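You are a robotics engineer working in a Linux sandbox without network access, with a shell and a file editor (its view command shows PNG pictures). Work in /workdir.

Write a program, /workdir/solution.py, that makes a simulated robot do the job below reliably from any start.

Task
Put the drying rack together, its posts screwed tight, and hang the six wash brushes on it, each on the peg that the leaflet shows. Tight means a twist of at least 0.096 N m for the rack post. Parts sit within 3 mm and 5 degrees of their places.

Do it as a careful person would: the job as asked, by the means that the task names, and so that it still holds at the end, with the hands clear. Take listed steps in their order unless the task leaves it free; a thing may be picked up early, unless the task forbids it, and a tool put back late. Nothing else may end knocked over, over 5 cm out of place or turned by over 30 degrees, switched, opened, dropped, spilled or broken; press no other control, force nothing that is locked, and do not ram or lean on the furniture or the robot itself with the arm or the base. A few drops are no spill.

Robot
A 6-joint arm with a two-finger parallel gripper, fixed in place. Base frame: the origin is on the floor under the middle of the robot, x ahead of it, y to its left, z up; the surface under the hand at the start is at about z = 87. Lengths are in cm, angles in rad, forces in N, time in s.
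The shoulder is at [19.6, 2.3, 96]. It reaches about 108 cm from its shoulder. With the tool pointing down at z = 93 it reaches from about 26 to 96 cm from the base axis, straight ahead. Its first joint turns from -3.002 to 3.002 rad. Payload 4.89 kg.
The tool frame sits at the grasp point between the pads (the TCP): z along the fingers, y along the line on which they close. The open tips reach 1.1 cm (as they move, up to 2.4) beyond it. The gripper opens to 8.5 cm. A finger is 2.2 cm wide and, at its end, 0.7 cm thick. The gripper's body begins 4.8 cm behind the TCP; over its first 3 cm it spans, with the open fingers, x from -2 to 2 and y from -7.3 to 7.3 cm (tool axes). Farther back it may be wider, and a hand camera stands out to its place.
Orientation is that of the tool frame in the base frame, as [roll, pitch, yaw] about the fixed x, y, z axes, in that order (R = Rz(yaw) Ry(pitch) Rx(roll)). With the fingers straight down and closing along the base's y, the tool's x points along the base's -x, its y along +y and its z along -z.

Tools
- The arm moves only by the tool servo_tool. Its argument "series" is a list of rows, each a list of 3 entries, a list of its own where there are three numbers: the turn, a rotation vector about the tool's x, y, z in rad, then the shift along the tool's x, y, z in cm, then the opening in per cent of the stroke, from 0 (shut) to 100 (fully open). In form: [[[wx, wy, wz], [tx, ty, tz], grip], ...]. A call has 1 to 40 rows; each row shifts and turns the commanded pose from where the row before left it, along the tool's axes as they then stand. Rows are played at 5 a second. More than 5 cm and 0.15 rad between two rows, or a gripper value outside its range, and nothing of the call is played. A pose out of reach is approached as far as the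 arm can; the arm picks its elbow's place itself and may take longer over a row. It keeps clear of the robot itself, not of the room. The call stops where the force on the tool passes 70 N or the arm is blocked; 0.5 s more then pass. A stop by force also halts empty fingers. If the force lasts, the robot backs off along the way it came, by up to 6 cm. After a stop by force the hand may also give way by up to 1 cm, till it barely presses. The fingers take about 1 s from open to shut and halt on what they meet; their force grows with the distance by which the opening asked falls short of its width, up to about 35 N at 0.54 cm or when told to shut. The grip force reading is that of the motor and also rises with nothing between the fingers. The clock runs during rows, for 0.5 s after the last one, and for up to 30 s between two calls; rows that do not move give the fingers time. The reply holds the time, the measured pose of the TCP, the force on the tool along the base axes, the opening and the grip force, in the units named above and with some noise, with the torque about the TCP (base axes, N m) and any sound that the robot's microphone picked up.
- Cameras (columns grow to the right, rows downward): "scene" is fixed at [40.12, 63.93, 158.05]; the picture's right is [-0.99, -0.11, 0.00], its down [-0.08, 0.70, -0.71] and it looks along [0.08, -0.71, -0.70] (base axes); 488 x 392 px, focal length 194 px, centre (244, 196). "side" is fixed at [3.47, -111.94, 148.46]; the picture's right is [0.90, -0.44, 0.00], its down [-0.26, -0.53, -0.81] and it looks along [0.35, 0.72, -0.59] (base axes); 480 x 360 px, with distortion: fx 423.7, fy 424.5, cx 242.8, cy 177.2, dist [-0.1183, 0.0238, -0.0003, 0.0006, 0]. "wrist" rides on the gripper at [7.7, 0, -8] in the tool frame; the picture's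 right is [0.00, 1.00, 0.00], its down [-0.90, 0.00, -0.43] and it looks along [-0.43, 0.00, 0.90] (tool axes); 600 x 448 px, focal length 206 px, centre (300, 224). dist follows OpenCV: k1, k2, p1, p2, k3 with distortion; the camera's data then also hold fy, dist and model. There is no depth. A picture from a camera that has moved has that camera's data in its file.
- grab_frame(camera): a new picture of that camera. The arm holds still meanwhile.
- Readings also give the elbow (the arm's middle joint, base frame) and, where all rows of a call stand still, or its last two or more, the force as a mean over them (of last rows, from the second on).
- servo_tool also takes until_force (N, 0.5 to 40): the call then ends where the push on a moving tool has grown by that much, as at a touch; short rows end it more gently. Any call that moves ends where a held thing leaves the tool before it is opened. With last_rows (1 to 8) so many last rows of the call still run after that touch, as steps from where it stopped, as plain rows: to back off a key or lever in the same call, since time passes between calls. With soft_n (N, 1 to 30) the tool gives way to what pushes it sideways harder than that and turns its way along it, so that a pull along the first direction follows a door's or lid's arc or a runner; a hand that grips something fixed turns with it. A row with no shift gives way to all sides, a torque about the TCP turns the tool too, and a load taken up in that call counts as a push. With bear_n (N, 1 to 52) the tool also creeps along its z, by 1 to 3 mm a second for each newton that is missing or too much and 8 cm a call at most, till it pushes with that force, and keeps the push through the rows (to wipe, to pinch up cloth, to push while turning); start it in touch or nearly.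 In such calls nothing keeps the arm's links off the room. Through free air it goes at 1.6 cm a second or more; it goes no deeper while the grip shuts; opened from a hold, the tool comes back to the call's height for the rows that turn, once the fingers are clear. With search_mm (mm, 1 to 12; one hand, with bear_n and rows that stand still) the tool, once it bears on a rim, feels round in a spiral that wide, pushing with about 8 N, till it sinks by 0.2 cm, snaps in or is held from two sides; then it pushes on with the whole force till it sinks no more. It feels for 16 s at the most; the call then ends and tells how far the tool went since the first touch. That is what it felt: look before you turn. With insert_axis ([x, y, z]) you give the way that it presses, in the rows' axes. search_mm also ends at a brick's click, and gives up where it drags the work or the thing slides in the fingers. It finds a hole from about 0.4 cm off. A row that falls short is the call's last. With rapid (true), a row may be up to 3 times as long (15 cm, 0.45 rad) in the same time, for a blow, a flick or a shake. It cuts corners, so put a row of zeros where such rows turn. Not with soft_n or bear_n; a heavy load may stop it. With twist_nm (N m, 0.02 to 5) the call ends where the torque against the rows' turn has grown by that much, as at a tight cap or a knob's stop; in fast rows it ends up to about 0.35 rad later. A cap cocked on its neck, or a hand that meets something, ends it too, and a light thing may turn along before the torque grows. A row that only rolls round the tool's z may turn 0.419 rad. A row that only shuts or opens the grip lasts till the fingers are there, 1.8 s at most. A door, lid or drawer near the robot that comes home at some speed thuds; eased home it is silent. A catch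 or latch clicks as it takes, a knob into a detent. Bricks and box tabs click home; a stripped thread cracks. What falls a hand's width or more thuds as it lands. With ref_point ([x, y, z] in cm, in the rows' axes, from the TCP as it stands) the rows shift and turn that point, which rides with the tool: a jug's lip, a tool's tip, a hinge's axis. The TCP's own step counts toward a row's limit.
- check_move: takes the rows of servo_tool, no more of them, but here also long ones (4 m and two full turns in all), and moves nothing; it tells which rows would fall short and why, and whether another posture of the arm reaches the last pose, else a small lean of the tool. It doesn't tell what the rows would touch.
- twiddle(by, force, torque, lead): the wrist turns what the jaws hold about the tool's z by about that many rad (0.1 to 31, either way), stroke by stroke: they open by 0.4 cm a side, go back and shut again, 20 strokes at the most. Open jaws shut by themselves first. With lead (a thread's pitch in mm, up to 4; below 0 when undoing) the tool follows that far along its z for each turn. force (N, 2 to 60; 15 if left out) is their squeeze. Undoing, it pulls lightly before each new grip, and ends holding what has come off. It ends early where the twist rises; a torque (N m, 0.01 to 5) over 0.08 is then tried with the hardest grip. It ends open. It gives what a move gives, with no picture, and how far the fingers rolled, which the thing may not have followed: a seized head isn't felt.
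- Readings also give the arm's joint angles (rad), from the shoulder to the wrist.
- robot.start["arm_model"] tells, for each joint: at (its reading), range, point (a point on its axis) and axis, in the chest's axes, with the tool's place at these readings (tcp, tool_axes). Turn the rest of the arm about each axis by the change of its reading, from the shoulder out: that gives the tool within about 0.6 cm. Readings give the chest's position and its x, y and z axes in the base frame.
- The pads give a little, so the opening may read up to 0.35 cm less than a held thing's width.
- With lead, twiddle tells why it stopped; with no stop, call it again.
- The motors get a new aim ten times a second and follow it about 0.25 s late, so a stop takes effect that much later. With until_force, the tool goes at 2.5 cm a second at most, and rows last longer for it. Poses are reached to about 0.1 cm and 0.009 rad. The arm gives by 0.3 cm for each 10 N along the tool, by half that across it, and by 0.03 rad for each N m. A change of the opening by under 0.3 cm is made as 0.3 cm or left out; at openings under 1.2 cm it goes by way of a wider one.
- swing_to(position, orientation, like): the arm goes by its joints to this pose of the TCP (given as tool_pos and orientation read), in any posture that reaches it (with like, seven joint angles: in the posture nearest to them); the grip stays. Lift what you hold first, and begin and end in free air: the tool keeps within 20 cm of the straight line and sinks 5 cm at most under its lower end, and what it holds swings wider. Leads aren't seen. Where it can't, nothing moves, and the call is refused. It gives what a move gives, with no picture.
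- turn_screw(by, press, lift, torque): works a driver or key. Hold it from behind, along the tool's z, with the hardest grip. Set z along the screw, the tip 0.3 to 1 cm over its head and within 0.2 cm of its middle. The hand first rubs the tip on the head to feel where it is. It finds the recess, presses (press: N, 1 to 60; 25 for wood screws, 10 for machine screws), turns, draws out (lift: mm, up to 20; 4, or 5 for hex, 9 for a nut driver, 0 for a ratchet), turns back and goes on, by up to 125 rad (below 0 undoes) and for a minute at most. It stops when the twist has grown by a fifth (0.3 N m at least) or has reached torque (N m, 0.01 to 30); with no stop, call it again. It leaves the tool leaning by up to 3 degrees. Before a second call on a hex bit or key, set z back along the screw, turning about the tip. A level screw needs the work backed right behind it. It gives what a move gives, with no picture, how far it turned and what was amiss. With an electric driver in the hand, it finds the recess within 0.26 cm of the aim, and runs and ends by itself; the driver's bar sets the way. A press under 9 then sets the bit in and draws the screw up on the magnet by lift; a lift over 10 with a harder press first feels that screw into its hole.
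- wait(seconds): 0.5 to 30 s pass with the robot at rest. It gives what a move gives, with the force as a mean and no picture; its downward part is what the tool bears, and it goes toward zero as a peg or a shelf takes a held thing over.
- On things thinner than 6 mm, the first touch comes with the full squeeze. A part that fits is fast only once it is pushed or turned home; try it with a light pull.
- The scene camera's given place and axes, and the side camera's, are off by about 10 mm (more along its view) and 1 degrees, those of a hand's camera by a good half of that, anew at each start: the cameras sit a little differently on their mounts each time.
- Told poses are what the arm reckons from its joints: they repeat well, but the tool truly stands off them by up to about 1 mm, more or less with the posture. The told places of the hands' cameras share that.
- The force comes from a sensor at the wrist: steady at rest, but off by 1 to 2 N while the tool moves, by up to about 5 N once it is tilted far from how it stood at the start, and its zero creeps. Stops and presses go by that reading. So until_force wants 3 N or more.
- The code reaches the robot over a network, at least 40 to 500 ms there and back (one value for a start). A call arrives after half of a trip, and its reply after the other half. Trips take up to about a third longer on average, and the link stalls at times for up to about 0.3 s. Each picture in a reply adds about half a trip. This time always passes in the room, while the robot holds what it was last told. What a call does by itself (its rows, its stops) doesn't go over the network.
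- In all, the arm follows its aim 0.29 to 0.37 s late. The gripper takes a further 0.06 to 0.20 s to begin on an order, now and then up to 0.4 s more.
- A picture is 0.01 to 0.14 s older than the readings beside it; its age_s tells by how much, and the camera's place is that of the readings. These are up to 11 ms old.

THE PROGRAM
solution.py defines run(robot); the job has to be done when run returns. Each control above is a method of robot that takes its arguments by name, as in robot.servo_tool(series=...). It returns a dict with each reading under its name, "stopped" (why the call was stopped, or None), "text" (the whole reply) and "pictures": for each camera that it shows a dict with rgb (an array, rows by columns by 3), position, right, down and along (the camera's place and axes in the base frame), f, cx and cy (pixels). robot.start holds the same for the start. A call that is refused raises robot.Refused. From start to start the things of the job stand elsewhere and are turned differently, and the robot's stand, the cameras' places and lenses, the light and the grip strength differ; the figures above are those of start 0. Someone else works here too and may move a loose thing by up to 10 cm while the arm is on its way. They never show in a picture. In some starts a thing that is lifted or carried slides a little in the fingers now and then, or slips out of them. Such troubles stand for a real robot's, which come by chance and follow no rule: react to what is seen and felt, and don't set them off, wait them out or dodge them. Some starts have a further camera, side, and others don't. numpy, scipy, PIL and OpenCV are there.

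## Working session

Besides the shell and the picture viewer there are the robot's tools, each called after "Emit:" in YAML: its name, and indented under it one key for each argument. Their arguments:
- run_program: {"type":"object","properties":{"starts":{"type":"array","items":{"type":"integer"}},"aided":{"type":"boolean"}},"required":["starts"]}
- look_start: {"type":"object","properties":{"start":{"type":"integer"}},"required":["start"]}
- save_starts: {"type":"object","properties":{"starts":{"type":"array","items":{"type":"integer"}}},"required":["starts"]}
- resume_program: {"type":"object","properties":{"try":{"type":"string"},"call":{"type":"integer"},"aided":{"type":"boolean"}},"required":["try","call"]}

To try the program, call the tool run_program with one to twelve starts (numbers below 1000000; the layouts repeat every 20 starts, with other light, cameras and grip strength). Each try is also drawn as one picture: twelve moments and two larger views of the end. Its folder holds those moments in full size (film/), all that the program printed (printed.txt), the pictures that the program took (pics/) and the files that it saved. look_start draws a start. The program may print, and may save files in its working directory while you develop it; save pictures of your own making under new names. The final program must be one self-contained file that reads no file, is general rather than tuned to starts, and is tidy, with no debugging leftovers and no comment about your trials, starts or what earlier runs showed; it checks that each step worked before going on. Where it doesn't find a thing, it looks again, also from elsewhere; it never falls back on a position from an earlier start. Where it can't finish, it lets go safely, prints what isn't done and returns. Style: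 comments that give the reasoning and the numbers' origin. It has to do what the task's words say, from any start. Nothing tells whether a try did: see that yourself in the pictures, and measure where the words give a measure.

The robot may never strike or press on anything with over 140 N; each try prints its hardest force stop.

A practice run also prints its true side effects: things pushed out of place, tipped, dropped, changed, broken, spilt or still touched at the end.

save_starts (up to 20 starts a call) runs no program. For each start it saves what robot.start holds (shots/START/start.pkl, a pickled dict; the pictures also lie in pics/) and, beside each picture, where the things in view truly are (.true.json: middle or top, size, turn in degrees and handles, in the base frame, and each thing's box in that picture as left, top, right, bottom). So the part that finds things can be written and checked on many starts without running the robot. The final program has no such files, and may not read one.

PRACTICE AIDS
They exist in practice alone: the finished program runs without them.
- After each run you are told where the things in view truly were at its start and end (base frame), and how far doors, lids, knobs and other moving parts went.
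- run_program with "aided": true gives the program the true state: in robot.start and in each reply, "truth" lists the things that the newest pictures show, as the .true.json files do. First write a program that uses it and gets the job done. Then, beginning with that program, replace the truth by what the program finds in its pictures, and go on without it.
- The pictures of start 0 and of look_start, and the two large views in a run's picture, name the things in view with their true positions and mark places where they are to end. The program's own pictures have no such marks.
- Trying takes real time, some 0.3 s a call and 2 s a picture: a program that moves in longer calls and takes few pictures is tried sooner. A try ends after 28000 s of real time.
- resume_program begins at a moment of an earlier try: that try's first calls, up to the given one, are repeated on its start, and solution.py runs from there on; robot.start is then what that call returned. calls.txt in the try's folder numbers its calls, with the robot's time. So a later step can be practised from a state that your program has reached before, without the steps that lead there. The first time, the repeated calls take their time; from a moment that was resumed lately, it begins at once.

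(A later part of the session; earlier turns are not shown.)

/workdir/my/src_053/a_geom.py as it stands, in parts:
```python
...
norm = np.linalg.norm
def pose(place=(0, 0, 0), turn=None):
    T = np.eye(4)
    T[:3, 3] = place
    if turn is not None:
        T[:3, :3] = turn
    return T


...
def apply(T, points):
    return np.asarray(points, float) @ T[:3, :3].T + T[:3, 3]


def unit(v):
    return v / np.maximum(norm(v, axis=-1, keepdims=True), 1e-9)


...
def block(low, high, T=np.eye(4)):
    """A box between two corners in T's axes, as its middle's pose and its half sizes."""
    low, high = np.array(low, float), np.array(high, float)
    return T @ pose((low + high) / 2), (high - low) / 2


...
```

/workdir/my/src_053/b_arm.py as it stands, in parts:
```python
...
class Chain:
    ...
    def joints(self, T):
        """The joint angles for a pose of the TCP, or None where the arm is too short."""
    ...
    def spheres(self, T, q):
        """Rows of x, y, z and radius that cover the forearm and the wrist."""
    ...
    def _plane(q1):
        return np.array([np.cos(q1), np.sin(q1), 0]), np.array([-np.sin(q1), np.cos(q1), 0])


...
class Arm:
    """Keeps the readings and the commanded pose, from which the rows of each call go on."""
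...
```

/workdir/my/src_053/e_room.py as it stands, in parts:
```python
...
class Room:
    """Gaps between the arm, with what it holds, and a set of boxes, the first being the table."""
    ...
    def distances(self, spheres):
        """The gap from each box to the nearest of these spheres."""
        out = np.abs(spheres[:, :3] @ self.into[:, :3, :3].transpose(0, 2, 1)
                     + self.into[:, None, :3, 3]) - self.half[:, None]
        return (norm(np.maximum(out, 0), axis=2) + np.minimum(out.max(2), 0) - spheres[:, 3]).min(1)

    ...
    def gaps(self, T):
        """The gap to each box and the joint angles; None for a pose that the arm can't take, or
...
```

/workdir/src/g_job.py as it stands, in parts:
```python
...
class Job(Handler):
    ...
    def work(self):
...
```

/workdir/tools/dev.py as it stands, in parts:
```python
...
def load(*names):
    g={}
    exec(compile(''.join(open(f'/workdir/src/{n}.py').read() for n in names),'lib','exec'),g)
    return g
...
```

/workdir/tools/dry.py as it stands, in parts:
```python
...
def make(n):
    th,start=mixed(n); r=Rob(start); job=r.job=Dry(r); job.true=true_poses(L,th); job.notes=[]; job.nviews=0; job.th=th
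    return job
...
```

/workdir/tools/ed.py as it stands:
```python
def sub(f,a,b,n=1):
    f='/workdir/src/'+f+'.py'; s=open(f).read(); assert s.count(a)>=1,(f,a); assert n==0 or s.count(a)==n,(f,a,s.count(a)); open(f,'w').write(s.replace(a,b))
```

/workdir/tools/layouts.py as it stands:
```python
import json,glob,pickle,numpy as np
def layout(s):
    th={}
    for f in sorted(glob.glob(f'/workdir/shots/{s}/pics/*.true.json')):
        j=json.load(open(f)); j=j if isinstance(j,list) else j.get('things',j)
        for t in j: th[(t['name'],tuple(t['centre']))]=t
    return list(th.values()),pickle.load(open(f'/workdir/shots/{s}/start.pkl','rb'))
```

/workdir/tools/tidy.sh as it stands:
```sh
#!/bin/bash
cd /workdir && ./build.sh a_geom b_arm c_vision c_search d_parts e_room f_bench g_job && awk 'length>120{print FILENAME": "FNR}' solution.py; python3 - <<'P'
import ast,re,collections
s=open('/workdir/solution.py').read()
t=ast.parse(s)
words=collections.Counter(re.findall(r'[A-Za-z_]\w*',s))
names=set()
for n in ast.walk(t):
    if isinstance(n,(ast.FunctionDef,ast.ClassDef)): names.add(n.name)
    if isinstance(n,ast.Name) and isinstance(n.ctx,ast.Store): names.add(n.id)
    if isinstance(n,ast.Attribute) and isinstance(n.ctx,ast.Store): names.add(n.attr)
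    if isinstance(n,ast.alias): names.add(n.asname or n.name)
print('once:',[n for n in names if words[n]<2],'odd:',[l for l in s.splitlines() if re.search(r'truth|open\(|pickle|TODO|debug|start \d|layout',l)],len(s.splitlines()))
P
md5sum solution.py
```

```bash
cd /workdir/tools && cat > t94.py <<'EOF'
from dry import *
def stat(n):
    job=make(n); r=job.robot; out=io.StringIO()
    with contextlib.redirect_stdout(out): job.work()
    ch=r.chain; far=[block((-200,-200,0),(200,200,50))]; res=[]
    rooms={}
    for T,w,step in r.poses:
        q=ch.joints(T)
        if q is None: continue
        w=round(w,1)
        if w not in rooms: rooms[w]=Room(job.arm,far,width=w)
        room=rooms[w]; sp=ch.spheres(T,q); out_,across=ch._plane(q[0])
        fore_end=sp[7]
        house=np.r_[fore_end[:3]-1.2*across,5.8]
        h=np.c_[apply(T,room.hand[:,:3]),room.hand[:,3]]
        d=norm(h[:,None,:3]-sp[None,4:,:3],axis=2)-h[:,None,3]-5.8
        res.append((room.distances(house[None])[1:].min(),d[:-6].min(),d[-2].min(),q[4],step))
    a=min(res); b=min(res,key=lambda x:x[1]); c=min(res,key=lambda x:x[2]); e=min(res,key=lambda x:x[3])
    return '%d house %.1f (%s) fingers %.1f (%s) camera %.1f (%s) q5 %.2f'%(n,a[0],a[4],b[1],b[4],c[2],c[4],e[3])
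if __name__=='__main__':
    from multiprocessing import Pool
    with Pool(2) as p:
        for o in p.imap(stat,list(range(20))+list(range(1000,1030))): print(o,flush=True)
EOF
timeout 570 python3 t94.py
```

```text
0 house 4.9 (white brush) fingers 9.4 (red brush) camera 4.4 (find the desk) q5 1.25
1 house 0.1 (white brush) fingers 9.2 (red brush) camera 4.4 (find the desk) q5 1.25
2 house 4.6 (black brush) fingers 9.4 (red brush) camera 4.4 (find the desk) q5 1.25
3 house 11.0 (find the desk) fingers 9.7 (green brush) camera 4.4 (find the desk) q5 1.25
4 house 4.2 (white brush) fingers 9.0 (red brush) camera 4.4 (find the desk) q5 1.24
5 house 8.2 (find the desk) fingers 9.0 (red brush) camera 4.4 (find the desk) q5 1.23
6 house 14.7 (find the desk) fingers 9.3 (red brush) camera 4.4 (find the desk) q5 1.25
7 house 4.4 (black brush) fingers 9.0 (green brush) camera 4.4 (find the desk) q5 1.25
8 house 3.5 (white brush) fingers 9.6 (red brush) camera 4.4 (find the desk) q5 1.25
9 house 9.7 (white brush) fingers 9.8 (red brush) camera 4.4 (find the desk) q5 1.25
10 house 22.9 (find the desk) fingers 9.7 (red brush) camera 4.4 (find the desk) q5 1.25
11 house 24.0 (find the desk) fingers 9.7 (red brush) camera 4.4 (find the desk) q5 1.25
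12 house 11.4 (find the desk) fingers 9.8 (red brush) camera 4.4 (find the desk) q5 1.25
13 house 2.6 (green brush) fingers 9.3 (red brush) camera 4.4 (find the desk) q5 1.25
14 house 10.9 (find the desk) fingers 9.5 (red brush) camera 4.4 (find the desk) q5 1.25
15 house 6.4 (white brush) fingers 9.3 (red brush) camera 4.4 (find the desk) q5 1.24
16 house 8.6 (blue brush) fingers 9.2 (red brush) camera 4.4 (find the desk) q5 1.25
17 house 2.5 (black brush) fingers 9.8 (red brush) camera 4.4 (find the desk) q5 1.25
18 house 4.7 (black brush) fingers 9.5 (red brush) camera 4.4 (find the desk) q5 1.25
19 house 7.2 (white brush) fingers 9.1 (red brush) camera 4.4 (find the desk) q5 1.25
1000 house 22.8 (find the desk) fingers 9.9 (red brush) camera 4.4 (find the desk) q5 1.25
1001 house 11.6 (find the desk) fingers 10.0 (find the desk) camera 4.4 (find the desk) q5 1.25
1002 house 6.9 (white brush) fingers 9.0 (red brush) camera 4.4 (find the desk) q5 1.25
1003 house 11.0 (find the desk) fingers 9.0 (red brush) camera 4.4 (find the desk) q5 1.23
1004 house 5.7 (white brush) fingers 9.6 (red brush) camera 4.4 (find the desk) q5 1.25
1005 house 3.4 (green brush) fingers 9.3 (red brush) camera 4.4 (find the desk) q5 1.24
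1006 house 14.5 (find the desk) fingers 9.2 (red brush) camera 4.4 (find the desk) q5 1.25
1007 house 0.3 (black brush) fingers 9.2 (red brush) camera 4.4 (find the desk) q5 1.25
1008 house 3.4 (yellow brush) fingers 9.2 (red brush) camera 4.4 (find the desk) q5 1.24
1009 house 7.6 (red brush) fingers 9.7 (red brush) camera 4.4 (find the desk) q5 1.25
1010 house -0.5 (black brush) fingers 9.1 (red brush) camera 4.4 (find the desk) q5 1.24
1011 house 8.2 (find the desk) fingers 9.1 (red brush) camera 4.4 (find the desk) q5 1.24
1012 house 14.4 (find the desk) fingers 9.7 (red brush) camera 4.4 (find the desk) q5 1.25
1013 house 11.2 (yellow brush) fingers 9.0 (green brush) camera 4.4 (find the desk) q5 1.22
1014 house 4.3 (white brush) fingers 9.2 (red brush) camera 4.4 (find the desk) q5 1.25
1015 house 5.1 (black brush) fingers 9.2 (red brush) camera 4.4 (find the desk) q5 1.25
1016 house 13.4 (find the desk) fingers 8.9 (red brush) camera 4.4 (find the desk) q5 1.23
1017 house 9.4 (white brush) fingers 9.0 (red brush) camera 4.4 (find the desk) q5 1.24
1018 house 24.2 (find the desk) fingers 9.6 (red brush) camera 4.4 (find the desk) q5 1.25
1019 house 13.5 (find the desk) fingers 9.0 (red brush) camera 4.4 (find the desk) q5 1.23
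1020 house 24.1 (find the desk) fingers 9.6 (red brush) camera 4.4 (find the desk) q5 1.25
1021 house 13.3 (find the desk) fingers 9.7 (green brush) camera 4.4 (find the desk) q5 1.25
1022 house 6.3 (find the desk) fingers 9.2 (green brush) camera 4.4 (find the desk) q5 1.23
1023 house 14.7 (find the desk) fingers 9.0 (red brush) camera 4.4 (find the desk) q5 1.23
1024 house 8.3 (white brush) fingers 9.2 (red brush) camera 4.4 (find the desk) q5 1.25
1025 house 12.1 (white brush) fingers 9.7 (red brush) camera 4.4 (find the desk) q5 1.25
1026 house 7.0 (white brush) fingers 9.1 (red brush) camera 4.4 (find the desk) q5 1.25
1027 house 6.3 (find the desk) fingers 9.0 (red brush) camera 4.4 (find the desk) q5 1.25
1028 house 13.9 (find the desk) fingers 9.7 (draw the base near) camera 4.4 (find the desk) q5 1.25
1029 house 13.5 (find the desk) fingers 9.7 (draw the base near) camera 4.4 (find the desk) q5 1.25
```

```bash
cd /workdir/tools && L="$(seq 0 19) $(seq 1000 1029)"; timeout 280 python3 dry.py $L > /tmp/dry_before.txt; python3 - <<'EOF'
from ed import sub
sub('b_arm','''        links = ((wrist, middle, 3), (middle, fore_end, 4), (fore_end, elbow, 9))
''','''        housing = fore_end - 1.3 * across  # by check_move, the joint's lid stands out this far
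        links = ((wrist, middle, 3), (middle, housing, 4), (fore_end, elbow, 9))
''')
EOF
timeout 280 python3 dry.py $L > /tmp/dry_after.txt; wc -l /tmp/dry_before.txt /tmp/dry_after.txt; diff <(sed 's/cpu [0-9]*//' /tmp/dry_before.txt) <(sed 's/cpu [0-9]*//' /tmp/dry_after.txt)
```

```text
   96 /tmp/dry_before.txt
   96 /tmp/dry_after.txt
  192 total
61c61
< (13, 1)1010 rows 1596  short -8.2 cal8 dish:g1 post:g1 bad  near 
---
> (13, 1)1010 rows 1585  short -8.2 cal8 dish:g1 post:g1 bad  near 
```

```bash
cd /workdir/tools && python3 - <<'EOF'
from ed import sub
sub('b_arm','''        housing = fore_end - 1.3 * across  # by check_move, the joint's lid stands out this far
        links = ((wrist, middle, 3), (middle, housing, 4), (fore_end, elbow, 9))
''','''        lid = fore_end - 1.5 * across  # by check_move, the wrist's first joint stands out this far
        links = ((wrist, middle, 3), (middle, lid, 4), (lid, elbow, 9))
''')
EOF
cat > t95.py <<'EOF'
from dev import *
import pickle,glob,re,collections
L=load('a_geom','b_arm','c_vision','c_search','d_parts','e_room','f_bench','g_job'); globals().update(L)
st=pickle.load(open('/workdir/shots/1/start.pkl','rb'))
class R: start=st
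arm=Arm(R); ch=arm.chain
room=Room(arm,[block((-200,-200,0),(200,200,50))],width=8.5)
D=pickle.load(open(glob.glob('/workdir/runs/055*/mast.pkl')[0],'rb'))
by=collections.defaultdict(list)
for lead,march,text in D:
    m=re.search(r'row (\d+): ([^;]*); short by ([\d.]+) cm and ([\d.]+)',text); P=lead+march
    if not m: continue
    k=int(m.group(1))-1
    if k<len(lead) or float(m.group(3))>1.0: continue
    d=unit(P[k][:3,3]-P[k-1][:3,3]); T=pose(-d*float(m.group(3)))@P[k]; q=ch.joints(T)
    if q is None or q[4]<0.6: continue
    sp=ch.spheres(T,q); d=np.array([room.distances(s[None])[1:] for s in sp]); i,j=np.unravel_index(d.argmin(),d.shape)
    by[(int(i),int(j))].append(min(d.min(),room.gaps(T)[0][1:].min()))
for k in sorted(by): a=np.array(by[k]); print(k,len(a),np.percentile(a,[0,25,50,75,100]).round(2))
T=pose([31.21,-37.3,95.58],Rotation.from_euler('xyz',[-3.123,-1.238,-0.003]).as_matrix()); print(room.gaps(T))
EOF
python3 t95.py;  L="$(seq 0 19) $(seq 1000 1029)"; timeout 400 python3 dry.py $L > /tmp/dry_after.txt; diff <(sed 's/cpu [0-9]*//' /tmp/dry_before.txt) <(sed 's/cpu [0-9]*//' /tmp/dry_after.txt)
```

```text
(0, 0) 5 [-2.02 -0.98 -0.88 -0.42  0.42]
(6, 0) 66 [-1.26 -0.85 -0.68 -0.53  2.36]
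(6, 1) 6 [-1.13 -1.01 -0.73 -0.26  0.56]
(8, 0) 17 [-0.72 -0.26 -0.15 -0.08  0.03]
(8, 1) 5 [-1.4  -1.06 -0.48 -0.24  0.22]
(9, 0) 21 [-1.55 -1.31 -1.2  -1.06 -0.79]
(9, 1) 3 [-0.69 -0.56 -0.43 -0.17  0.1 ]
(10, 0) 1 [-3.38 -3.38 -3.38 -3.38 -3.38]
(10, 1) 2 [-1.21 -0.97 -0.73 -0.49 -0.26]
(11, 0) 9 [-3.23 -3.18 -3.17 -3.17 -3.11]
(12, 0) 13 [-2.95 -2.62 -2.5  -2.2  -1.76]
(13, 0) 32 [-0.48 -0.46 -0.43 -0.37 -0.27]
(14, 0) 44 [-0.82 -0.78 -0.76 -0.72 -0.56]
(15, 0) 73 [-1.8  -1.69 -1.67 -1.64 -1.29]
(array([44.2  , -0.622,  8.539]), array([-1.872,  0.017,  2.36 ,  1.642,  2.686,  0.788]))
3c3
< 1 rows 1588  short -9.4 cal8 dish:g1 post:g2 bad  near 
---
> 1 rows 1584  short -9.4 cal8 dish:g1 post:g2 bad  near 
31c31
< 15 rows 1573  short -1.5 cal8 dish:g1 rail:g1 bad  near 
---
> 15 rows 1564  short -1.5 cal8 dish:g1 rail:g1 bad  near 
35c35
< 17 rows 1614  short -7.5 cal8 yell:g21 blac:g7 bad  near ['lid 0.9 black brush']
---
> 17 rows 1626  short -7.5 cal8 yell:g21 blac:g7 bad  near ['lid 0.9 black brush']
51c51
< (8, 1)1005 rows 1568  short -8.3 cal8 dish:g1 post:g2 rail:g1 bad  near 
---
> (8, 1)1005 rows 1566  short -8.3 cal8 dish:g1 post:g2 rail:g1 bad  near 
55c55
< (1, 1)1007 rows 1598  short -8.1 cal8 dish:g1 post:g2 bad  near 
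---
> (1, 1)1007 rows 1587  short -8.1 cal8 dish:g1 post:g2 bad  near 
57c57
< (7, 3)1008 rows 1740  short -0.7 cal8 dish:g1 base->[-3. -8.] 0.00 post:g1 gree:g18 bad  near 
---
> (7, 3)1008 rows 1732  short -0.7 cal8 dish:g1 base->[-3. -8.] 0.00 post:g1 gree:g18 bad  near 
61c61
< (13, 1)1010 rows 1596  short -8.2 cal8 dish:g1 post:g1 bad  near 
---
> (13, 1)1010 rows 1585  short -8.2 cal8 dish:g1 post:g1 bad  near 
96a97,100
> (11, 16)1028 rows 1508  short 1.8 cal8 base->[-5.  -2.5] 0.00 dish:g24 dish:g4 base->[-5. -8.] -0.50 post:g1 base:g1 base->[-5. -8.] -0.50 NOVIEW right post NOVIEW right post NOVIEW right post NOVIEW right post NOVIEW right post NOVIEW right post NOVIEW right post NOVIEW right post NOVIEW right post NOVIEW right post base->[-5. -8.] -0.50 NOVIEW right post NOVIEW right post NOVIEW right post NOVIEW right post NOVIEW right post NOVIEW right post NOVIEW right post NOVIEW right post NOVIEW right post NOVIEW right post bad  near 
>    right post: there is no room to lay the post down x10; right post: the fingers can't get at the post as it lay x20; Not in place: post, post, rail, red brush, yellow brush, green brush, blue brush, white brush, black brush. x1
> (11, 16)1029 rows 1509  short 2.4 cal8 base->[-5.  -2.5] 0.00 dish:g24 dish:g4 base->[-6. -7.] -0.40 post:g1 base:g1 base->[-6. -7.] -0.40 NOVIEW right post NOVIEW right post NOVIEW right post NOVIEW right post NOVIEW right post NOVIEW right post NOVIEW right post NOVIEW right post NOVIEW right post NOVIEW right post base->[-6. -7.] -0.40 NOVIEW right post NOVIEW right post NOVIEW right post NOVIEW right post NOVIEW right post NOVIEW right post NOVIEW right post NOVIEW right post NOVIEW right post NOVIEW right post bad  near 
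>    right post: there is no room to lay the post down x10; right post: the fingers can't get at the post as it lay x20; Not in place: post, post, rail, red brush, yellow brush, green brush, blue brush, white brush, black brush. x1
```

```bash
cd /workdir && cp src/b_arm.py /tmp/b_arm_new.py && cp my/src_053/b_arm.py src/b_arm.py && (cd tools && timeout 400 python3 dry.py 1028 1029 | cut -c1-230); cp /tmp/b_arm_new.py src/b_arm.py; diff my/src_053/b_arm.py src/b_arm.py; tools/tidy.sh; md5sum solution.py
```

```text
(11, 16)1028 rows 1508 cpu 65 short 1.8 cal8 base->[-5.  -2.5] 0.00 dish:g24 dish:g4 base->[-5. -8.] -0.50 post:g1 base:g1 base->[-5. -8.] -0.50 NOVIEW right post NOVIEW right post NOVIEW right post NOVIEW right post NOVIEW right 
   right post: there is no room to lay the post down x10; right post: the fingers can't get at the post as it lay x20; Not in place: post, post, rail, red brush, yellow brush, green brush, blue brush, white brush, black brush. x1
(11, 16)1029 rows 1509 cpu 65 short 2.4 cal8 base->[-5.  -2.5] 0.00 dish:g24 dish:g4 base->[-6. -7.] -0.40 post:g1 base:g1 base->[-6. -7.] -0.40 NOVIEW right post NOVIEW right post NOVIEW right post NOVIEW right post NOVIEW right 
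   right post: there is no room to lay the post down x10; right post: the fingers can't get at the post as it lay x20; Not in place: post, post, rail, red brush, yellow brush, green brush, blue brush, white brush, black brush. x1
81c81,82
<         links = ((wrist, middle, 3), (middle, fore_end, 4), (fore_end, elbow, 9))
---
>         lid = fore_end - 1.5 * across  # by check_move, the wrist's first joint stands out this far
>         links = ((wrist, middle, 3), (middle, lid, 4), (lid, elbow, 9))
once: [] odd: [] 2073
402ede23faecf859c233f78a33c708ed  solution.py
402ede23faecf859c233f78a33c708ed  solution.py
```

```bash
cd /workdir && cp solution.py my/final_056.py && rm -rf my/src_056 && cp -r src my/src_056
```

```text
(no output)
```

Emit:
run_program:
  starts: [345,346,347,348,349,350,351,352,353,354,355,356]

```text
start 345: the program ran to its end; ended at 720 s after 272 calls; force stops 0; side effects: none; picture: runs/056_start345/film.png
truly, at the start (base frame, cm): drying rack base middle [43.4, -64.3, 88.6], turned 80.0 degrees; drip dish middle [31.3, -56.3, 87.8], turned -100.0 degrees; drip dish middle [31.0, -71.4, 87.8], turned -89.0 degrees; peg rail middle [22.2, -60.9, 87.8], turned 100.0 degrees; red wash brush middle [27.7, -36.9, 88.5], turned -81.0 degrees; yellow wash brush middle [26.1, -24.7, 88.5], turned -81.0 degrees; green wash brush middle [29.4, -45.0, 88.5], turned -81.0 degrees; blue wash brush middle [27.1, -28.7, 88.5], turned -81.0 degrees; white wash brush middle [29.1, -40.9, 88.5], turned -81.0 degrees; black wash brush middle [28.1, -32.7, 88.5], turned -81.0 degrees; rack post middle [42.8, -28.8, 97.6], turned -96.0 degrees; rack post middle [42.2, -35.2, 97.6], turned -96.0 degrees; lid middle [57.0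, -29.0, 103.7], turned 180.0 degrees; post holder middle [42.5, -32.0, 88.1], turned -96.0 degrees; brush rest middle [28.6, -34.7, 87.6], turned -81.0 degrees; glass storage jar middle [57.0, -29.0, 95.2], turned 180.0 degrees
truly, at the end (base frame, cm): drying rack base middle [43.0, -64.2, 88.6], turned -99.0 degrees; drip dish middle [42.3, -58.3, 89.1], turned -99.0 degrees; drip dish middle [40.4, -69.7, 89.1], turned -99.0 degrees; peg rail middle [43.9, -64.4, 106.6], turned -99.0 degrees; red wash brush middle [44.0, -54.8, 99.6], turned -99.0 degrees; yellow wash brush middle [43.5, -58.6, 99.8], turned -100.0 degrees; green wash brush middle [43.1, -62.3, 100.0], turned -99.0 degrees; blue wash brush middle [42.3, -66.1, 100.2], turned -99.0 degrees; white wash brush middle [41.8, -69.7, 100.4], turned -99.0 degrees; black wash brush middle [41.0, -73.6, 100.6], turned -99.0 degrees; rack post middle [46.7, -57.1, 98.4], turned 80.0 degrees; rack post middle [44.3, -72.1, 98.4], turned 79.0 degrees; drying rack leaflet middle [62.2, -61.5, 100.3], turned -90.0 degrees; dropper middle [35.0, -83.0, 87.7], turned -160.0 degrees; brush rest middle [28.6, -34.7, 87.6], turned -81.0 degrees; lid middle [57.0, -29.0, 103.7], turned 180.0 degrees
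truly, parts that move: art cupboard drawer slides from 0 (shut) to 445 (open) mm: 0 at the start, 0 to 0 on the way, 0 at the end
The rack is built, and the brushes hang on it.

start 346: the program ran to its end; ended at 757 s after 264 calls; force stops 0; side effects: none; picture: runs/056_start346/film.png
truly, at the start (base frame, cm): drying rack base middle [55.6, -58.3, 88.6], turned -92.0 degrees; drip dish middle [39.8, -49.3, 87.8], turned -77.0 degrees; drip dish middle [44.9, -63.1, 87.8], turned -78.0 degrees; peg rail middle [30.7, -56.9, 87.8], turned 95.0 degrees; red wash brush middle [35.2, -30.2, 88.5], turned -95.0 degrees; yellow wash brush middle [36.6, -18.0, 88.5], turned -95.0 degrees; green wash brush middle [34.9, -38.4, 88.5], turned -95.0 degrees; blue wash brush middle [36.6, -22.1, 88.5], turned -95.0 degrees; white wash brush middle [35.7, -34.4, 88.5], turned -95.0 degrees; black wash brush middle [36.6, -26.3, 88.5], turned -95.0 degrees; rack post middle [56.5, -31.6, 97.6], turned -113.0 degrees; rack post middle [54.0, -37.4, 97.6], turned -113.0 degrees; lid middle [67.0, -24.0, 103.7], turned 180.0 degrees; glass storage jar middle [67.0, -24.0, 95.2], turned 180.0 degrees; post holder middle [55.2, -34.5, 88.1], turned -113.0 degrees; brush rest middle [36.6, -28.3, 87.6], turned -95.0 degrees
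truly, at the end (base frame, cm): drying rack base middle [54.8, -57.5, 88.6], turned -92.0 degrees; drip dish middle [53.3, -51.7, 89.1], turned -92.0 degrees; drip dish middle [53.0, -63.2, 89.1], turned -92.0 degrees; peg rail middle [55.7, -57.5, 106.6], turned -92.0 degrees; red wash brush middle [54.8, -48.0, 99.6], turned -94.0 degrees; yellow wash brush middle [54.9, -51.7, 99.8], turned -91.0 degrees; green wash brush middle [54.6, -55.5, 100.0], turned -93.0 degrees; blue wash brush middle [54.4, -59.4, 100.2], turned -92.0 degrees; white wash brush middle [54.4, -63.1, 100.4], turned -92.0 degrees; black wash brush middle [54.2, -66.9, 100.6], turned -91.0 degrees; rack post middle [57.6, -50.0, 98.4], turned 66.0 degrees; rack post middle [57.1, -65.2, 98.4], turned 73.0 degrees; drying rack leaflet middle [72.2, -56.5, 100.3], turned -90.0 degrees; post holder middle [55.2, -34.5, 88.1], turned -113.0 degrees; dropper middle [45.0, -78.0, 87.7], turned -160.0 degrees; lid middle [67.0, -24.0, 103.7], turned 180.0 degrees
truly, parts that move: art cupboard drawer slides from 0 (shut) to 445 (open) mm: 0 at the start, 0 to 0 on the way, 0 at the end
The rack is built, and the brushes hang on it.

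start 347: the program ran to its end; ended at 873 s after 291 calls; force stops 0; side effects: none; picture: runs/056_start347/film.png
truly, at the start (base frame, cm): drying rack base middle [49.3, -67.3, 88.6], turned -91.0 degrees; drip dish middle [36.4, -58.5, 87.8], turned -92.0 degrees; drip dish middle [38.9, -76.2, 87.8], turned -79.0 degrees; peg rail middle [28.9, -64.6, 87.8], turned -88.0 degrees; red wash brush middle [36.7, -39.0, 88.5], turned -87.0 degrees; yellow wash brush middle [36.3, -26.7, 88.5], turned -87.0 degrees; green wash brush middle [37.5, -47.2, 88.5], turned -87.0 degrees; blue wash brush middle [36.9, -30.8, 88.5], turned -87.0 degrees; white wash brush middle [37.7, -43.1, 88.5], turned -87.0 degrees; black wash brush middle [37.5, -34.9, 88.5], turned -87.0 degrees; rack post middle [50.9, -34.5, 97.6], turned -82.0 degrees; rack post middle [51.7, -40.9, 97.6], turned -82.0 degrees; brush rest middle [37.8, -36.9, 87.6], turned -87.0 degrees; lid middle [62.0, -34.0, 103.7], turned -180.0 degrees; post holder middle [51.3, -37.7, 88.1], turned -82.0 degrees
truly, at the end (base frame, cm): drying rack base middle [45.3, -64.3, 88.6], turned -92.0 degrees; drip dish middle [43.7, -58.5, 89.1], turned -92.0 degrees; drip dish middle [43.3, -70.0, 89.1], turned -92.0 degrees; peg rail middle [46.2, -64.4, 106.6], turned -92.0 degrees; red wash brush middle [45.1, -54.9, 99.6], turned -94.0 degrees; yellow wash brush middle [44.8, -58.6, 99.8], turned -89.0 degrees; green wash brush middle [45.0, -62.5, 100.0], turned -90.0 degrees; blue wash brush middle [44.6, -66.2, 100.2], turned -92.0 degrees; white wash brush middle [44.7, -70.0, 100.4], turned -91.0 degrees; black wash brush middle [44.3, -73.9, 100.6], turned -93.0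 degrees; rack post middle [48.0, -56.8, 98.4], turned 97.0 degrees; rack post middle [47.5, -72.0, 98.4], turned 103.0 degrees; drying rack leaflet middle [66.8, -63.2, 100.3], turned -91.0 degrees; brush rest middle [37.8, -36.9, 87.6], turned -87.0 degrees; lid middle [62.0, -34.0, 103.7], turned -180.0 degrees; dropper middle [40.0, -88.0, 87.7], turned -160.0 degrees
truly, parts that move: art cupboard drawer slides from 0 (shut) to 445 (open) mm: 0 at the start, 0 to 0 on the way, 0 at the end
The rack is built, and the brushes hang on it.

start 348: the program ran to its end; ended at 779 s after 273 calls; force stops 0; side effects: none; picture: runs/056_start348/film.png
truly, at the start (base frame, cm): drying rack base middle [49.8, -53.8, 88.6], turned -91.0 degrees; drip dish middle [37.9, -46.0, 87.8], turned -81.0 degrees; drip dish middle [37.2, -60.0, 87.8], turned -60.0 degrees; peg rail middle [26.8, -54.3, 87.8], turned -85.0 degrees; red wash brush middle [33.6, -28.1, 88.5], turned -87.0 degrees; yellow wash brush middle [33.1, -15.8, 88.5], turned -87.0 degrees; green wash brush middle [34.4, -36.2, 88.5], turned -87.0 degrees; blue wash brush middle [33.7, -19.8, 88.5], turned -87.0 degrees; white wash brush middle [34.6, -32.1, 88.5], turned -87.0 degrees; black wash brush middle [34.3, -23.9, 88.5], turned -87.0 degrees; rack post middle [46.8, -26.0, 97.6], turned -79.0 degrees; rack post middle [48.0, -32.3, 97.6], turned -79.0 degrees; lid middle [62.0, -24.0, 103.7], turned 180.0 degrees; glass storage jar middle [62.0, -24.0, 95.2], turned 180.0 degrees; post holder middle [47.4, -29.1, 88.1], turned -79.0 degrees; brush rest middle [34.6, -26.0, 87.6], turned -87.0 degrees
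truly, at the end (base frame, cm): drying rack base middle [49.9, -53.6, 88.6], turned -90.0 degrees; drip dish middle [48.3, -47.9, 89.1], turned -90.0 degrees; drip dish middle [48.2, -59.5, 89.1], turned -90.0 degrees; peg rail middle [50.8, -53.6, 106.6], turned -90.0 degrees; red wash brush middle [49.5, -44.2, 99.6], turned -90.0 degrees; yellow wash brush middle [49.5, -47.9, 99.8], turned -90.0 degrees; green wash brush middle [49.6, -51.7, 100.0], turned -90.0 degrees; blue wash brush middle [49.5, -55.6, 100.2], turned -90.0 degrees; white wash brush middle [49.5, -59.3, 100.4], turned -90.0 degrees; black wash brush middle [49.2, -63.2, 100.6], turned -91.0 degrees; rack post middle [52.5, -46.1, 98.4], turned 101.0 degrees; rack post middle [52.4, -61.3, 98.4], turned 101.0 degrees; drying rack leaflet middle [66.5, -56.5, 100.3], turned -91.0 degrees; lid middle [62.0, -24.0, 103.7], turned 180.0 degrees; post holder middle [47.4, -29.2, 88.1], turned -79.0 degrees; dropper middle [40.0, -78.0, 87.7], turned -160.0 degrees
truly, parts that move: art cupboard drawer slides from 0 (shut) to 445 (open) mm: 0 at the start, 0 to 0 on the way, 0 at the end
left post: the post stopped 1.1 cm over its seat
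The rack is built, and the brushes hang on it.

start 349: the program ran to its end; ended at 809 s after 295 calls; force stops 0; side effects: none; picture: runs/056_start349/film.png
truly, at the start (base frame, cm): drying rack base middle [35.3, -63.2, 88.6], turned -134.0 degrees; drip dish middle [34.9, -47.2, 87.8], turned -117.0 degrees; drip dish middle [24.7, -56.1, 87.8], turned -126.0 degrees; peg rail middle [21.4, -45.6, 87.8], turned -125.0 degrees; red wash brush middle [43.0, -30.0, 88.5], turned -134.0 degrees; yellow wash brush middle [51.6, -21.3, 88.5], turned -134.0 degrees; green wash brush middle [37.6, -36.2, 88.5], turned -134.0 degrees; blue wash brush middle [49.1, -24.5, 88.5], turned -134.0 degrees; white wash brush middle [40.7, -33.5, 88.5], turned -134.0 degrees; black wash brush middle [46.5, -27.7, 88.5], turned -134.0 degrees; rack post middle [51.1, -44.6, 97.6], turned -105.0 degrees; rack post middle [49.4, -50.8, 97.6], turned -105.0 degrees; dropper middle [15.6, -69.3, 87.7], turned 155.0 degrees
truly, at the end (base frame, cm): drying rack base middle [35.3, -63.2, 88.6], turned -134.0 degrees; drip dish middle [38.2, -57.9, 89.1], turned -134.0 degrees; drip dish middle [30.1, -66.2, 89.1], turned -134.0 degrees; peg rail middle [36.0, -63.8, 106.6], turned -134.0 degrees; red wash brush middle [41.6, -56.1, 99.6], turned -133.0 degrees; yellow wash brush middle [39.0, -58.9, 99.8], turned -135.0 degrees; green wash brush middle [36.3, -61.5, 100.0], turned -134.0 degrees; blue wash brush middle [33.8, -64.4, 100.2], turned -135.0 degrees; white wash brush middle [31.1, -67.1, 100.4], turned -134.0 degrees; black wash brush middle [28.3, -69.8, 100.6], turned -134.0 degrees; rack post middle [42.4, -59.5, 98.4], turned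 32.0 degrees; rack post middle [31.8, -70.4, 98.4], turned 32.0 degrees; drying rack leaflet middle [48.9, -73.9, 100.3], turned -134.0 degrees; post holder middle [50.3, -47.7, 88.1], turned -106.0 degrees; dropper middle [15.6, -69.3, 87.7], turned 155.0 degrees; lid middle [69.3, -46.7, 103.7], turned 135.0 degrees
truly, parts that move: art cupboard drawer slides from 0 (shut) to 445 (open) mm: 0 at the start, 0 to 0 on the way, 0 at the end
left post: the post stopped 1.3 cm over its seat
The rack is built, and the brushes hang on it.

start 350: the program ran to its end; ended at 716 s after 253 calls; force stops 0; side effects: none; picture: runs/056_start350/film.png
truly, at the start (base frame, cm): drying rack base middle [78.5, -29.7, 88.6], turned -92.0 degrees; drip dish middle [65.8, -17.3, 87.8], turned -89.0 degrees; drip dish middle [66.3, -36.5, 87.8], turned 86.0 degrees; peg rail middle [58.0, -29.9, 87.8], turned -85.0 degrees; red wash brush middle [63.0, 1.4, 88.5], turned -88.0 degrees; yellow wash brush middle [62.8, 13.7, 88.5], turned -88.0 degrees; green wash brush middle [63.7, -6.8, 88.5], turned -88.0 degrees; blue wash brush middle [63.4, 9.6, 88.5], turned -88.0 degrees; white wash brush middle [64.0, -2.7, 88.5], turned -88.0 degrees; black wash brush middle [63.9, 5.5, 88.5], turned -88.0 degrees; rack post middle [80.2, 5.5, 97.6], turned -122.0 degrees; rack post middle [76.9, 0.1, 97.6], turned -122.0 degrees; brush rest middle [64.2, 3.5, 87.6], turned -88.0 degrees
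truly, at the end (base frame, cm): drying rack base middle [78.5, -29.6, 88.6], turned -93.0 degrees; drip dish middle [77.2, -23.7, 89.1], turned -93.0 degrees; drip dish middle [76.6, -35.3, 89.1], turned 87.0 degrees; peg rail middle [79.5, -29.7, 106.6], turned -93.0 degrees; red wash brush middle [78.7, -20.1, 99.6], turned -93.0 degrees; yellow wash brush middle [78.5, -23.9, 99.8], turned -93.0 degrees; green wash brush middle [78.3, -27.6, 100.0], turned -93.0 degrees; blue wash brush middle [78.3, -31.6, 100.2], turned -93.0 degrees; white wash brush middle [78.0, -35.2, 100.4], turned -93.0 degrees; black wash brush middle [77.7, -39.2, 100.6], turned -93.0 degrees; rack post middle [81.4, -22.2, 98.4], turned 65.0 degrees; rack post middle [80.7, -37.3, 98.4], turned 58.0 degrees; drying rack leaflet middle [96.0, -24.3, 100.3], turned -88.0 degrees; dropper middle [70.0, -48.0, 87.7], turned -160.0 degrees; lid middle [92.0, 6.0, 103.7], turned -180.0 degrees; post holder middle [78.5, 2.8, 88.1], turned -122.0 degrees
truly, parts that move: art cupboard drawer slides from 0 (shut) to 445 (open) mm: 0 at the start, 0 to 0 on the way, 0 at the end
The rack is built, and the brushes hang on it.

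start 351: the program ran to its end; ended at 821 s after 277 calls; force stops 0; side effects: none; picture: runs/056_start351/film.png
truly, at the start (base frame, cm): drying rack base middle [78.8, -24.4, 88.6], turned 97.0 degrees; drip dish middle [67.7, -20.5, 87.8], turned -87.0 degrees; drip dish middle [67.6, -36.3, 87.8], turned -90.0 degrees; peg rail middle [57.9, -25.9, 87.8], turned -100.0 degrees; red wash brush middle [60.5, 0.9, 88.5], turned -84.0 degrees; yellow wash brush middle [59.5, 13.2, 88.5], turned -84.0 degrees; green wash brush middle [61.7, -7.2, 88.5], turned -84.0 degrees; blue wash brush middle [60.3, 9.1, 88.5], turned -84.0 degrees; white wash brush middle [61.7, -3.1, 88.5], turned -84.0 degrees; black wash brush middle [61.1, 5.1, 88.5], turned -84.0 degrees; rack post middle [76.3, 3.3, 97.6], turned -94.0 degrees; rack post middle [75.9, -3.1, 97.6], turned -94.0 degrees; dropper middle [70.0, -48.0, 87.7], turned -160.0 degrees
truly, at the end (base frame, cm): drying rack base middle [78.3, -24.4, 88.6], turned -83.0 degrees; drip dish middle [75.9, -18.9, 89.1], turned -83.0 degrees; drip dish middle [77.4, -30.4, 89.1], turned -83.0 degrees; peg rail middle [79.2, -24.3, 106.6], turned -83.0 degrees; red wash brush middle [76.7, -15.0, 99.6], turned -82.0 degrees; yellow wash brush middle [77.3, -18.8, 99.8], turned -83.0 degrees; green wash brush middle [77.6, -22.6, 100.0], turned -83.0 degrees; blue wash brush middle [78.1, -26.4, 100.2], turned -83.0 degrees; white wash brush middle [78.7, -30.2, 100.4], turned -83.0 degrees; black wash brush middle [79.1, -33.9, 100.6], turned -82.0 degrees; rack post middle [79.8, -16.5, 98.4], turned 94.0 degrees; rack post middle [81.8, -31.6, 98.4], turned 94.0 degrees; drying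 rack leaflet middle [97.3, -26.5, 100.3], turned -90.0 degrees; post holder middle [76.1, 0.1, 88.1], turned -94.0 degrees; lid middle [92.0, 6.0, 103.7], turned -180.0 degrees; dropper middle [70.0, -48.0, 87.7], turned -160.0 degrees
truly, parts that move: art cupboard drawer slides from 0 (shut) to 445 (open) mm: 0 at the start, 0 to 0 on the way, 0 at the end
The rack is built, and the brushes hang on it.

start 352: the program ran to its end; ended at 714 s after 248 calls; force stops 0; side effects: none; picture: runs/056_start352/film.png
truly, at the start (base frame, cm): drying rack base middle [38.0, -68.4, 88.6], turned -137.0 degrees; drip dish middle [36.2, -53.5, 87.8], turned 28.0 degrees; drip dish middle [24.1, -65.8, 87.8], turned -129.0 degrees; peg rail middle [24.3, -48.7, 87.8], turned 56.0 degrees; red wash brush middle [46.8, -35.9, 88.5], turned -127.0 degrees; yellow wash brush middle [54.4, -26.2, 88.5], turned -127.0 degrees; green wash brush middle [42.2, -42.7, 88.5], turned -127.0 degrees; blue wash brush middle [52.2, -29.7, 88.5], turned -127.0 degrees; white wash brush middle [45.0, -39.7, 88.5], turned -127.0 degrees; black wash brush middle [50.1, -33.3, 88.5], turned -127.0 degrees; rack post middle [56.7, -46.0, 97.6], turned -109.0 degrees; rack post middle [54.6, -52.0, 97.6], turned -109.0 degrees; dropper middle [15.6, -76.4, 87.7], turned 155.0 degrees
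truly, at the end (base frame, cm): drying rack base middle [38.0, -68.4, 88.6], turned -137.0 degrees; drip dish middle [41.2, -63.2, 89.1], turned 43.0 degrees; drip dish middle [32.6, -71.1, 89.1], turned -137.0 degrees; peg rail middle [38.6, -69.1, 106.6], turned -137.0 degrees; red wash brush middle [44.7, -61.6, 99.6], turned -137.0 degrees; yellow wash brush middle [41.9, -64.3, 99.8], turned -137.0 degrees; green wash brush middle [39.1, -66.8, 100.0], turned -137.0 degrees; blue wash brush middle [36.3, -69.4, 100.2], turned -137.0 degrees; white wash brush middle [33.6, -72.1, 100.4], turned -137.0 degrees; black wash brush middle [30.7, -74.6, 100.6], turned -137.0 degrees; rack post middle [45.3, -65.0, 98.4], turned 31.0 degrees; rack post middle [34.2, -75.4, 98.4], turned 31.0 degrees; drying rack leaflet middle [50.0, -80.4, 100.3], turned -135.0 degrees; post holder middle [55.6, -49.0, 88.1], turned -109.0 degrees; lid middle [69.3, -53.7, 103.7], turned 135.0 degrees; dropper middle [15.6, -76.4, 87.7], turned 155.0 degrees
truly, parts that move: art cupboard drawer slides from 0 (shut) to 445 (open) mm: 0 at the start, 0 to 0 on the way, 0 at the end
The rack is built, and the brushes hang on it.

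start 353: the program ran to its end; ended at 719 s after 260 calls; force stops 0; side effects: none; picture: runs/056_start353/film.png
truly, at the start (base frame, cm): drying rack base middle [47.8, -51.3, 88.6], turned -91.0 degrees; drip dish middle [37.1, -49.8, 87.8], turned -111.0 degrees; drip dish middle [37.9, -64.9, 87.8], turned -86.0 degrees; peg rail middle [26.9, -55.7, 87.8], turned 81.0 degrees; red wash brush middle [33.8, -27.1, 88.5], turned -91.0 degrees; yellow wash brush middle [34.3, -14.8, 88.5], turned -91.0 degrees; green wash brush middle [34.0, -35.3, 88.5], turned -91.0 degrees; blue wash brush middle [34.6, -19.0, 88.5], turned -91.0 degrees; white wash brush middle [34.5, -31.3, 88.5], turned -91.0 degrees; black wash brush middle [34.9, -23.1, 88.5], turned -91.0 degrees; rack post middle [48.8, -25.0, 97.6], turned -86.0 degrees; rack post middle [49.3, -31.4, 97.6], turned -86.0 degrees; brush rest middle [35.0, -25.1, 87.6], turned -91.0 degrees; post holder middle [49.0, -28.2, 88.1], turned -86.0 degrees; lid middle [62.0, -24.0, 103.7], turned -180.0 degrees
truly, at the end (base frame, cm): drying rack base middle [47.8, -51.3, 88.6], turned -91.0 degrees; drip dish middle [46.2, -45.5, 89.1], turned -91.0 degrees; drip dish middle [46.0, -57.1, 89.1], turned -91.0 degrees; peg rail middle [48.7, -51.3, 106.6], turned -91.0 degrees; red wash brush middle [47.4, -41.8, 99.7], turned -91.0 degrees; yellow wash brush middle [47.4, -45.6, 99.9], turned -91.0 degrees; green wash brush middle [47.3, -49.3, 100.1], turned -91.0 degrees; blue wash brush middle [47.2, -53.2, 100.3], turned -91.0 degrees; white wash brush middle [47.3, -57.0, 100.5], turned -91.0 degrees; black wash brush middle [47.0, -60.8, 100.7], turned -91.0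 degrees; rack post middle [50.4, -43.7, 98.4], turned 96.0 degrees; rack post middle [50.1, -58.9, 98.4], turned 97.0 degrees; drying rack leaflet middle [65.2, -57.0, 100.3], turned -90.0 degrees; lid middle [62.0, -24.0, 103.7], turned -180.0 degrees; post holder middle [49.0, -28.2, 88.1], turned -86.0 degrees; brush rest middle [35.0, -25.1, 87.6], turned -91.0 degrees
The rack is built, and the brushes hang on it.

start 354: the program ran to its end; ended at 813 s after 289 calls; force stops 0; side effects: none; picture: runs/056_start354/film.png
truly, at the start (base frame, cm): drying rack base middle [47.5, -65.2, 88.6], turned -85.0 degrees; drip dish middle [35.8, -55.7, 87.8], turned -91.0 degrees; drip dish middle [37.2, -68.4, 87.8], turned -90.0 degrees; peg rail middle [28.0, -63.4, 87.8], turned -91.0 degrees; red wash brush middle [31.5, -35.2, 88.5], turned -100.0 degrees; yellow wash brush middle [33.9, -23.2, 88.5], turned -100.0 degrees; green wash brush middle [30.4, -43.4, 88.5], turned -100.0 degrees; blue wash brush middle [33.5, -27.3, 88.5], turned -100.0 degrees; white wash brush middle [31.5, -39.4, 88.5], turned -100.0 degrees; black wash brush middle [33.2, -31.4, 88.5], turned -100.0 degrees; rack post middle [45.0, -37.1, 97.6], turned -90.0 degrees; rack post middle [45.0, -43.5, 97.6], turned -90.0 degrees; lid middle [62.0, -29.0, 103.7], turned 180.0 degrees; glass storage jar middle [62.0, -29.0, 95.2], turned 180.0 degrees; post holder middle [45.0, -40.3, 88.1], turned -90.0 degrees; brush rest middle [33.0, -33.4, 87.6], turned -100.0 degrees
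truly, at the end (base frame, cm): drying rack base middle [46.1, -63.5, 88.6], turned -85.0 degrees; drip dish middle [43.9, -57.9, 89.1], turned -85.0 degrees; drip dish middle [45.0, -69.4, 89.1], turned -85.0 degrees; peg rail middle [47.0, -63.4, 106.6], turned -85.0 degrees; red wash brush middle [44.7, -54.1, 99.6], turned -84.0 degrees; yellow wash brush middle [45.3, -57.9, 99.8], turned -85.0 degrees; green wash brush middle [45.7, -61.7, 100.0], turned -85.0 degrees; blue wash brush middle [46.0, -65.5, 100.2], turned -85.0 degrees; white wash brush middle [46.4, -69.3, 100.4], turned -85.0 degrees; black wash brush middle [46.5, -73.0, 100.6], turned -85.0 degrees; rack post middle [48.0, -55.7, 98.4], turned 96.0 degrees; rack post middle [49.3, -70.9, 98.4], turned 99.0 degrees; drying rack leaflet middle [67.1, -61.6, 100.3], turned -90.0 degrees; dropper middle [40.0, -83.0, 87.7], turned -160.0 degrees; post holder middle [45.0, -40.3, 88.1], turned -90.0 degrees; brush rest middle [33.0, -33.4, 87.6], turned -100.0 degrees
truly, parts that move: art cupboard drawer slides from 0 (shut) to 445 (open) mm: 0 at the start, 0 to 0 on the way, 0 at the end
The rack is built, and the brushes hang on it.

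start 355: the program ran to its end; ended at 713 s after 271 calls; force stops 0; side effects: none; picture: runs/056_start355/film.png
truly, at the start (base frame, cm): drying rack base middle [43.4, -63.8, 88.6], turned -77.0 degrees; drip dish middle [29.1, -56.2, 87.8], turned -92.0 degrees; drip dish middle [31.9, -69.3, 87.8], turned -85.0 degrees; peg rail middle [21.6, -60.4, 87.8], turned -92.0 degrees; red wash brush middle [24.7, -32.9, 88.5], turned -90.0 degrees; yellow wash brush middle [24.9, -20.6, 88.5], turned -90.0 degrees; green wash brush middle [25.1, -41.1, 88.5], turned -90.0 degrees; blue wash brush middle [25.3, -24.7, 88.5], turned -90.0 degrees; white wash brush middle [25.5, -37.0, 88.5], turned -90.0 degrees; black wash brush middle [25.7, -28.8, 88.5], turned -90.0 degrees; rack post middle [42.6, -36.9, 97.6], turned -61.0 degrees; rack post middle [45.7, -42.5, 97.6], turned -61.0 degrees; lid middle [57.0, -29.0, 103.7], turned -180.0 degrees; post holder middle [44.2, -39.7, 88.1], turned -61.0 degrees; brush rest middle [25.9, -30.8, 87.6], turned -90.0 degrees; glass storage jar middle [57.0, -29.0, 95.2], turned -180.0 degrees
truly, at the end (base frame, cm): drying rack base middle [43.5, -63.7, 88.6], turned -77.0 degrees; drip dish middle [40.5, -58.4, 89.1], turned -77.0 degrees; drip dish middle [43.1, -69.8, 89.1], turned -77.0 degrees; peg rail middle [44.3, -63.5, 106.6], turned -77.0 degrees; red wash brush middle [40.9, -54.5, 99.6], turned -77.0 degrees; yellow wash brush middle [41.9, -58.2, 99.8], turned -77.0 degrees; green wash brush middle [42.6, -62.0, 100.0], turned -77.0 degrees; blue wash brush middle [43.5, -65.6, 100.2], turned -77.0 degrees; white wash brush middle [44.4, -69.3, 100.4], turned -77.0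 degrees; black wash brush middle [45.1, -73.2, 100.6], turned -77.0 degrees; rack post middle [44.2, -55.8, 98.4], turned 136.0 degrees; rack post middle [47.6, -70.6, 98.4], turned 134.0 degrees; drying rack leaflet middle [62.3, -61.5, 100.3], turned -90.0 degrees; dropper middle [35.0, -83.0, 87.7], turned -160.0 degrees; post holder middle [44.2, -39.7, 88.1], turned -61.0 degrees; lid middle [57.0, -29.0, 103.7], turned -180.0 degrees
truly, parts that move: art cupboard drawer slides from 0 (shut) to 445 (open) mm: 0 at the start, 0 to 0 on the way, 0 at the end
rail: it slipped out of the fingers
The rack is built, and the brushes hang on it.

start 356: the program ran to its end; ended at 888 s after 319 calls; force stops 0; side effects: none; picture: runs/056_start356/film.png
truly, at the start (base frame, cm): drying rack base middle [58.7, -69.8, 88.6], turned 98.0 degrees; drip dish middle [47.3, -56.9, 87.8], turned -102.0 degrees; drip dish middle [47.6, -73.2, 87.8], turned -80.0 degrees; peg rail middle [37.6, -69.2, 87.8], turned -81.0 degrees; red wash brush middle [41.1, -38.8, 88.5], turned -94.0 degrees; yellow wash brush middle [42.1, -26.6, 88.5], turned -94.0 degrees; green wash brush middle [40.9, -47.0, 88.5], turned -94.0 degrees; blue wash brush middle [42.2, -30.7, 88.5], turned -94.0 degrees; white wash brush middle [41.6, -43.0, 88.5], turned -94.0 degrees; black wash brush middle [42.4, -34.8, 88.5], turned -94.0 degrees; rack post middle [56.1, -41.7, 97.6], turned -95.0 degrees; rack post middle [55.6, -48.1, 97.6], turned -95.0 degrees; brush rest middle [42.4, -36.8, 87.6], turned -94.0 degrees; post holder middle [55.9, -44.9, 88.1], turned -95.0 degrees
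truly, at the end (base frame, cm): drying rack base middle [47.4, -62.4, 88.6], turned -83.0 degrees; drip dish middle [44.9, -56.9, 89.1], turned -83.0 degrees; drip dish middle [46.4, -68.4, 89.1], turned -83.0 degrees; peg rail middle [48.3, -62.3, 106.6], turned -83.0 degrees; red wash brush middle [45.7, -53.1, 99.6], turned -82.0 degrees; yellow wash brush middle [46.2, -56.8, 99.8], turned -83.0 degrees; green wash brush middle [46.8, -60.5, 100.0], turned -83.0 degrees; blue wash brush middle [47.2, -64.3, 100.2], turned -82.0 degrees; white wash brush middle [48.0, -68.1, 100.4], turned -83.0 degrees; black wash brush middle [47.9, -72.0, 100.6], turned -83.0 degrees; rack post middle [48.9, -54.6, 98.4], turned 98.0 degrees; rack post middle [50.8, -69.6, 98.4], turned 93.0 degrees; post holder middle [55.9, -44.9, 88.1], turned -95.0 degrees; brush rest middle [42.4, -36.8, 87.6], turned -94.0 degrees; dropper middle [50.0, -88.0, 87.7], turned -160.0 degrees; drying rack leaflet middle [77.0, -66.9, 100.3], turned -90.0 degrees
truly, parts that move: art cupboard drawer slides from 0 (shut) to 445 (open) mm: 0 at the start, 0 to 0 on the way, 0 at the end
The rack is built, and the brushes hang on it.
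```

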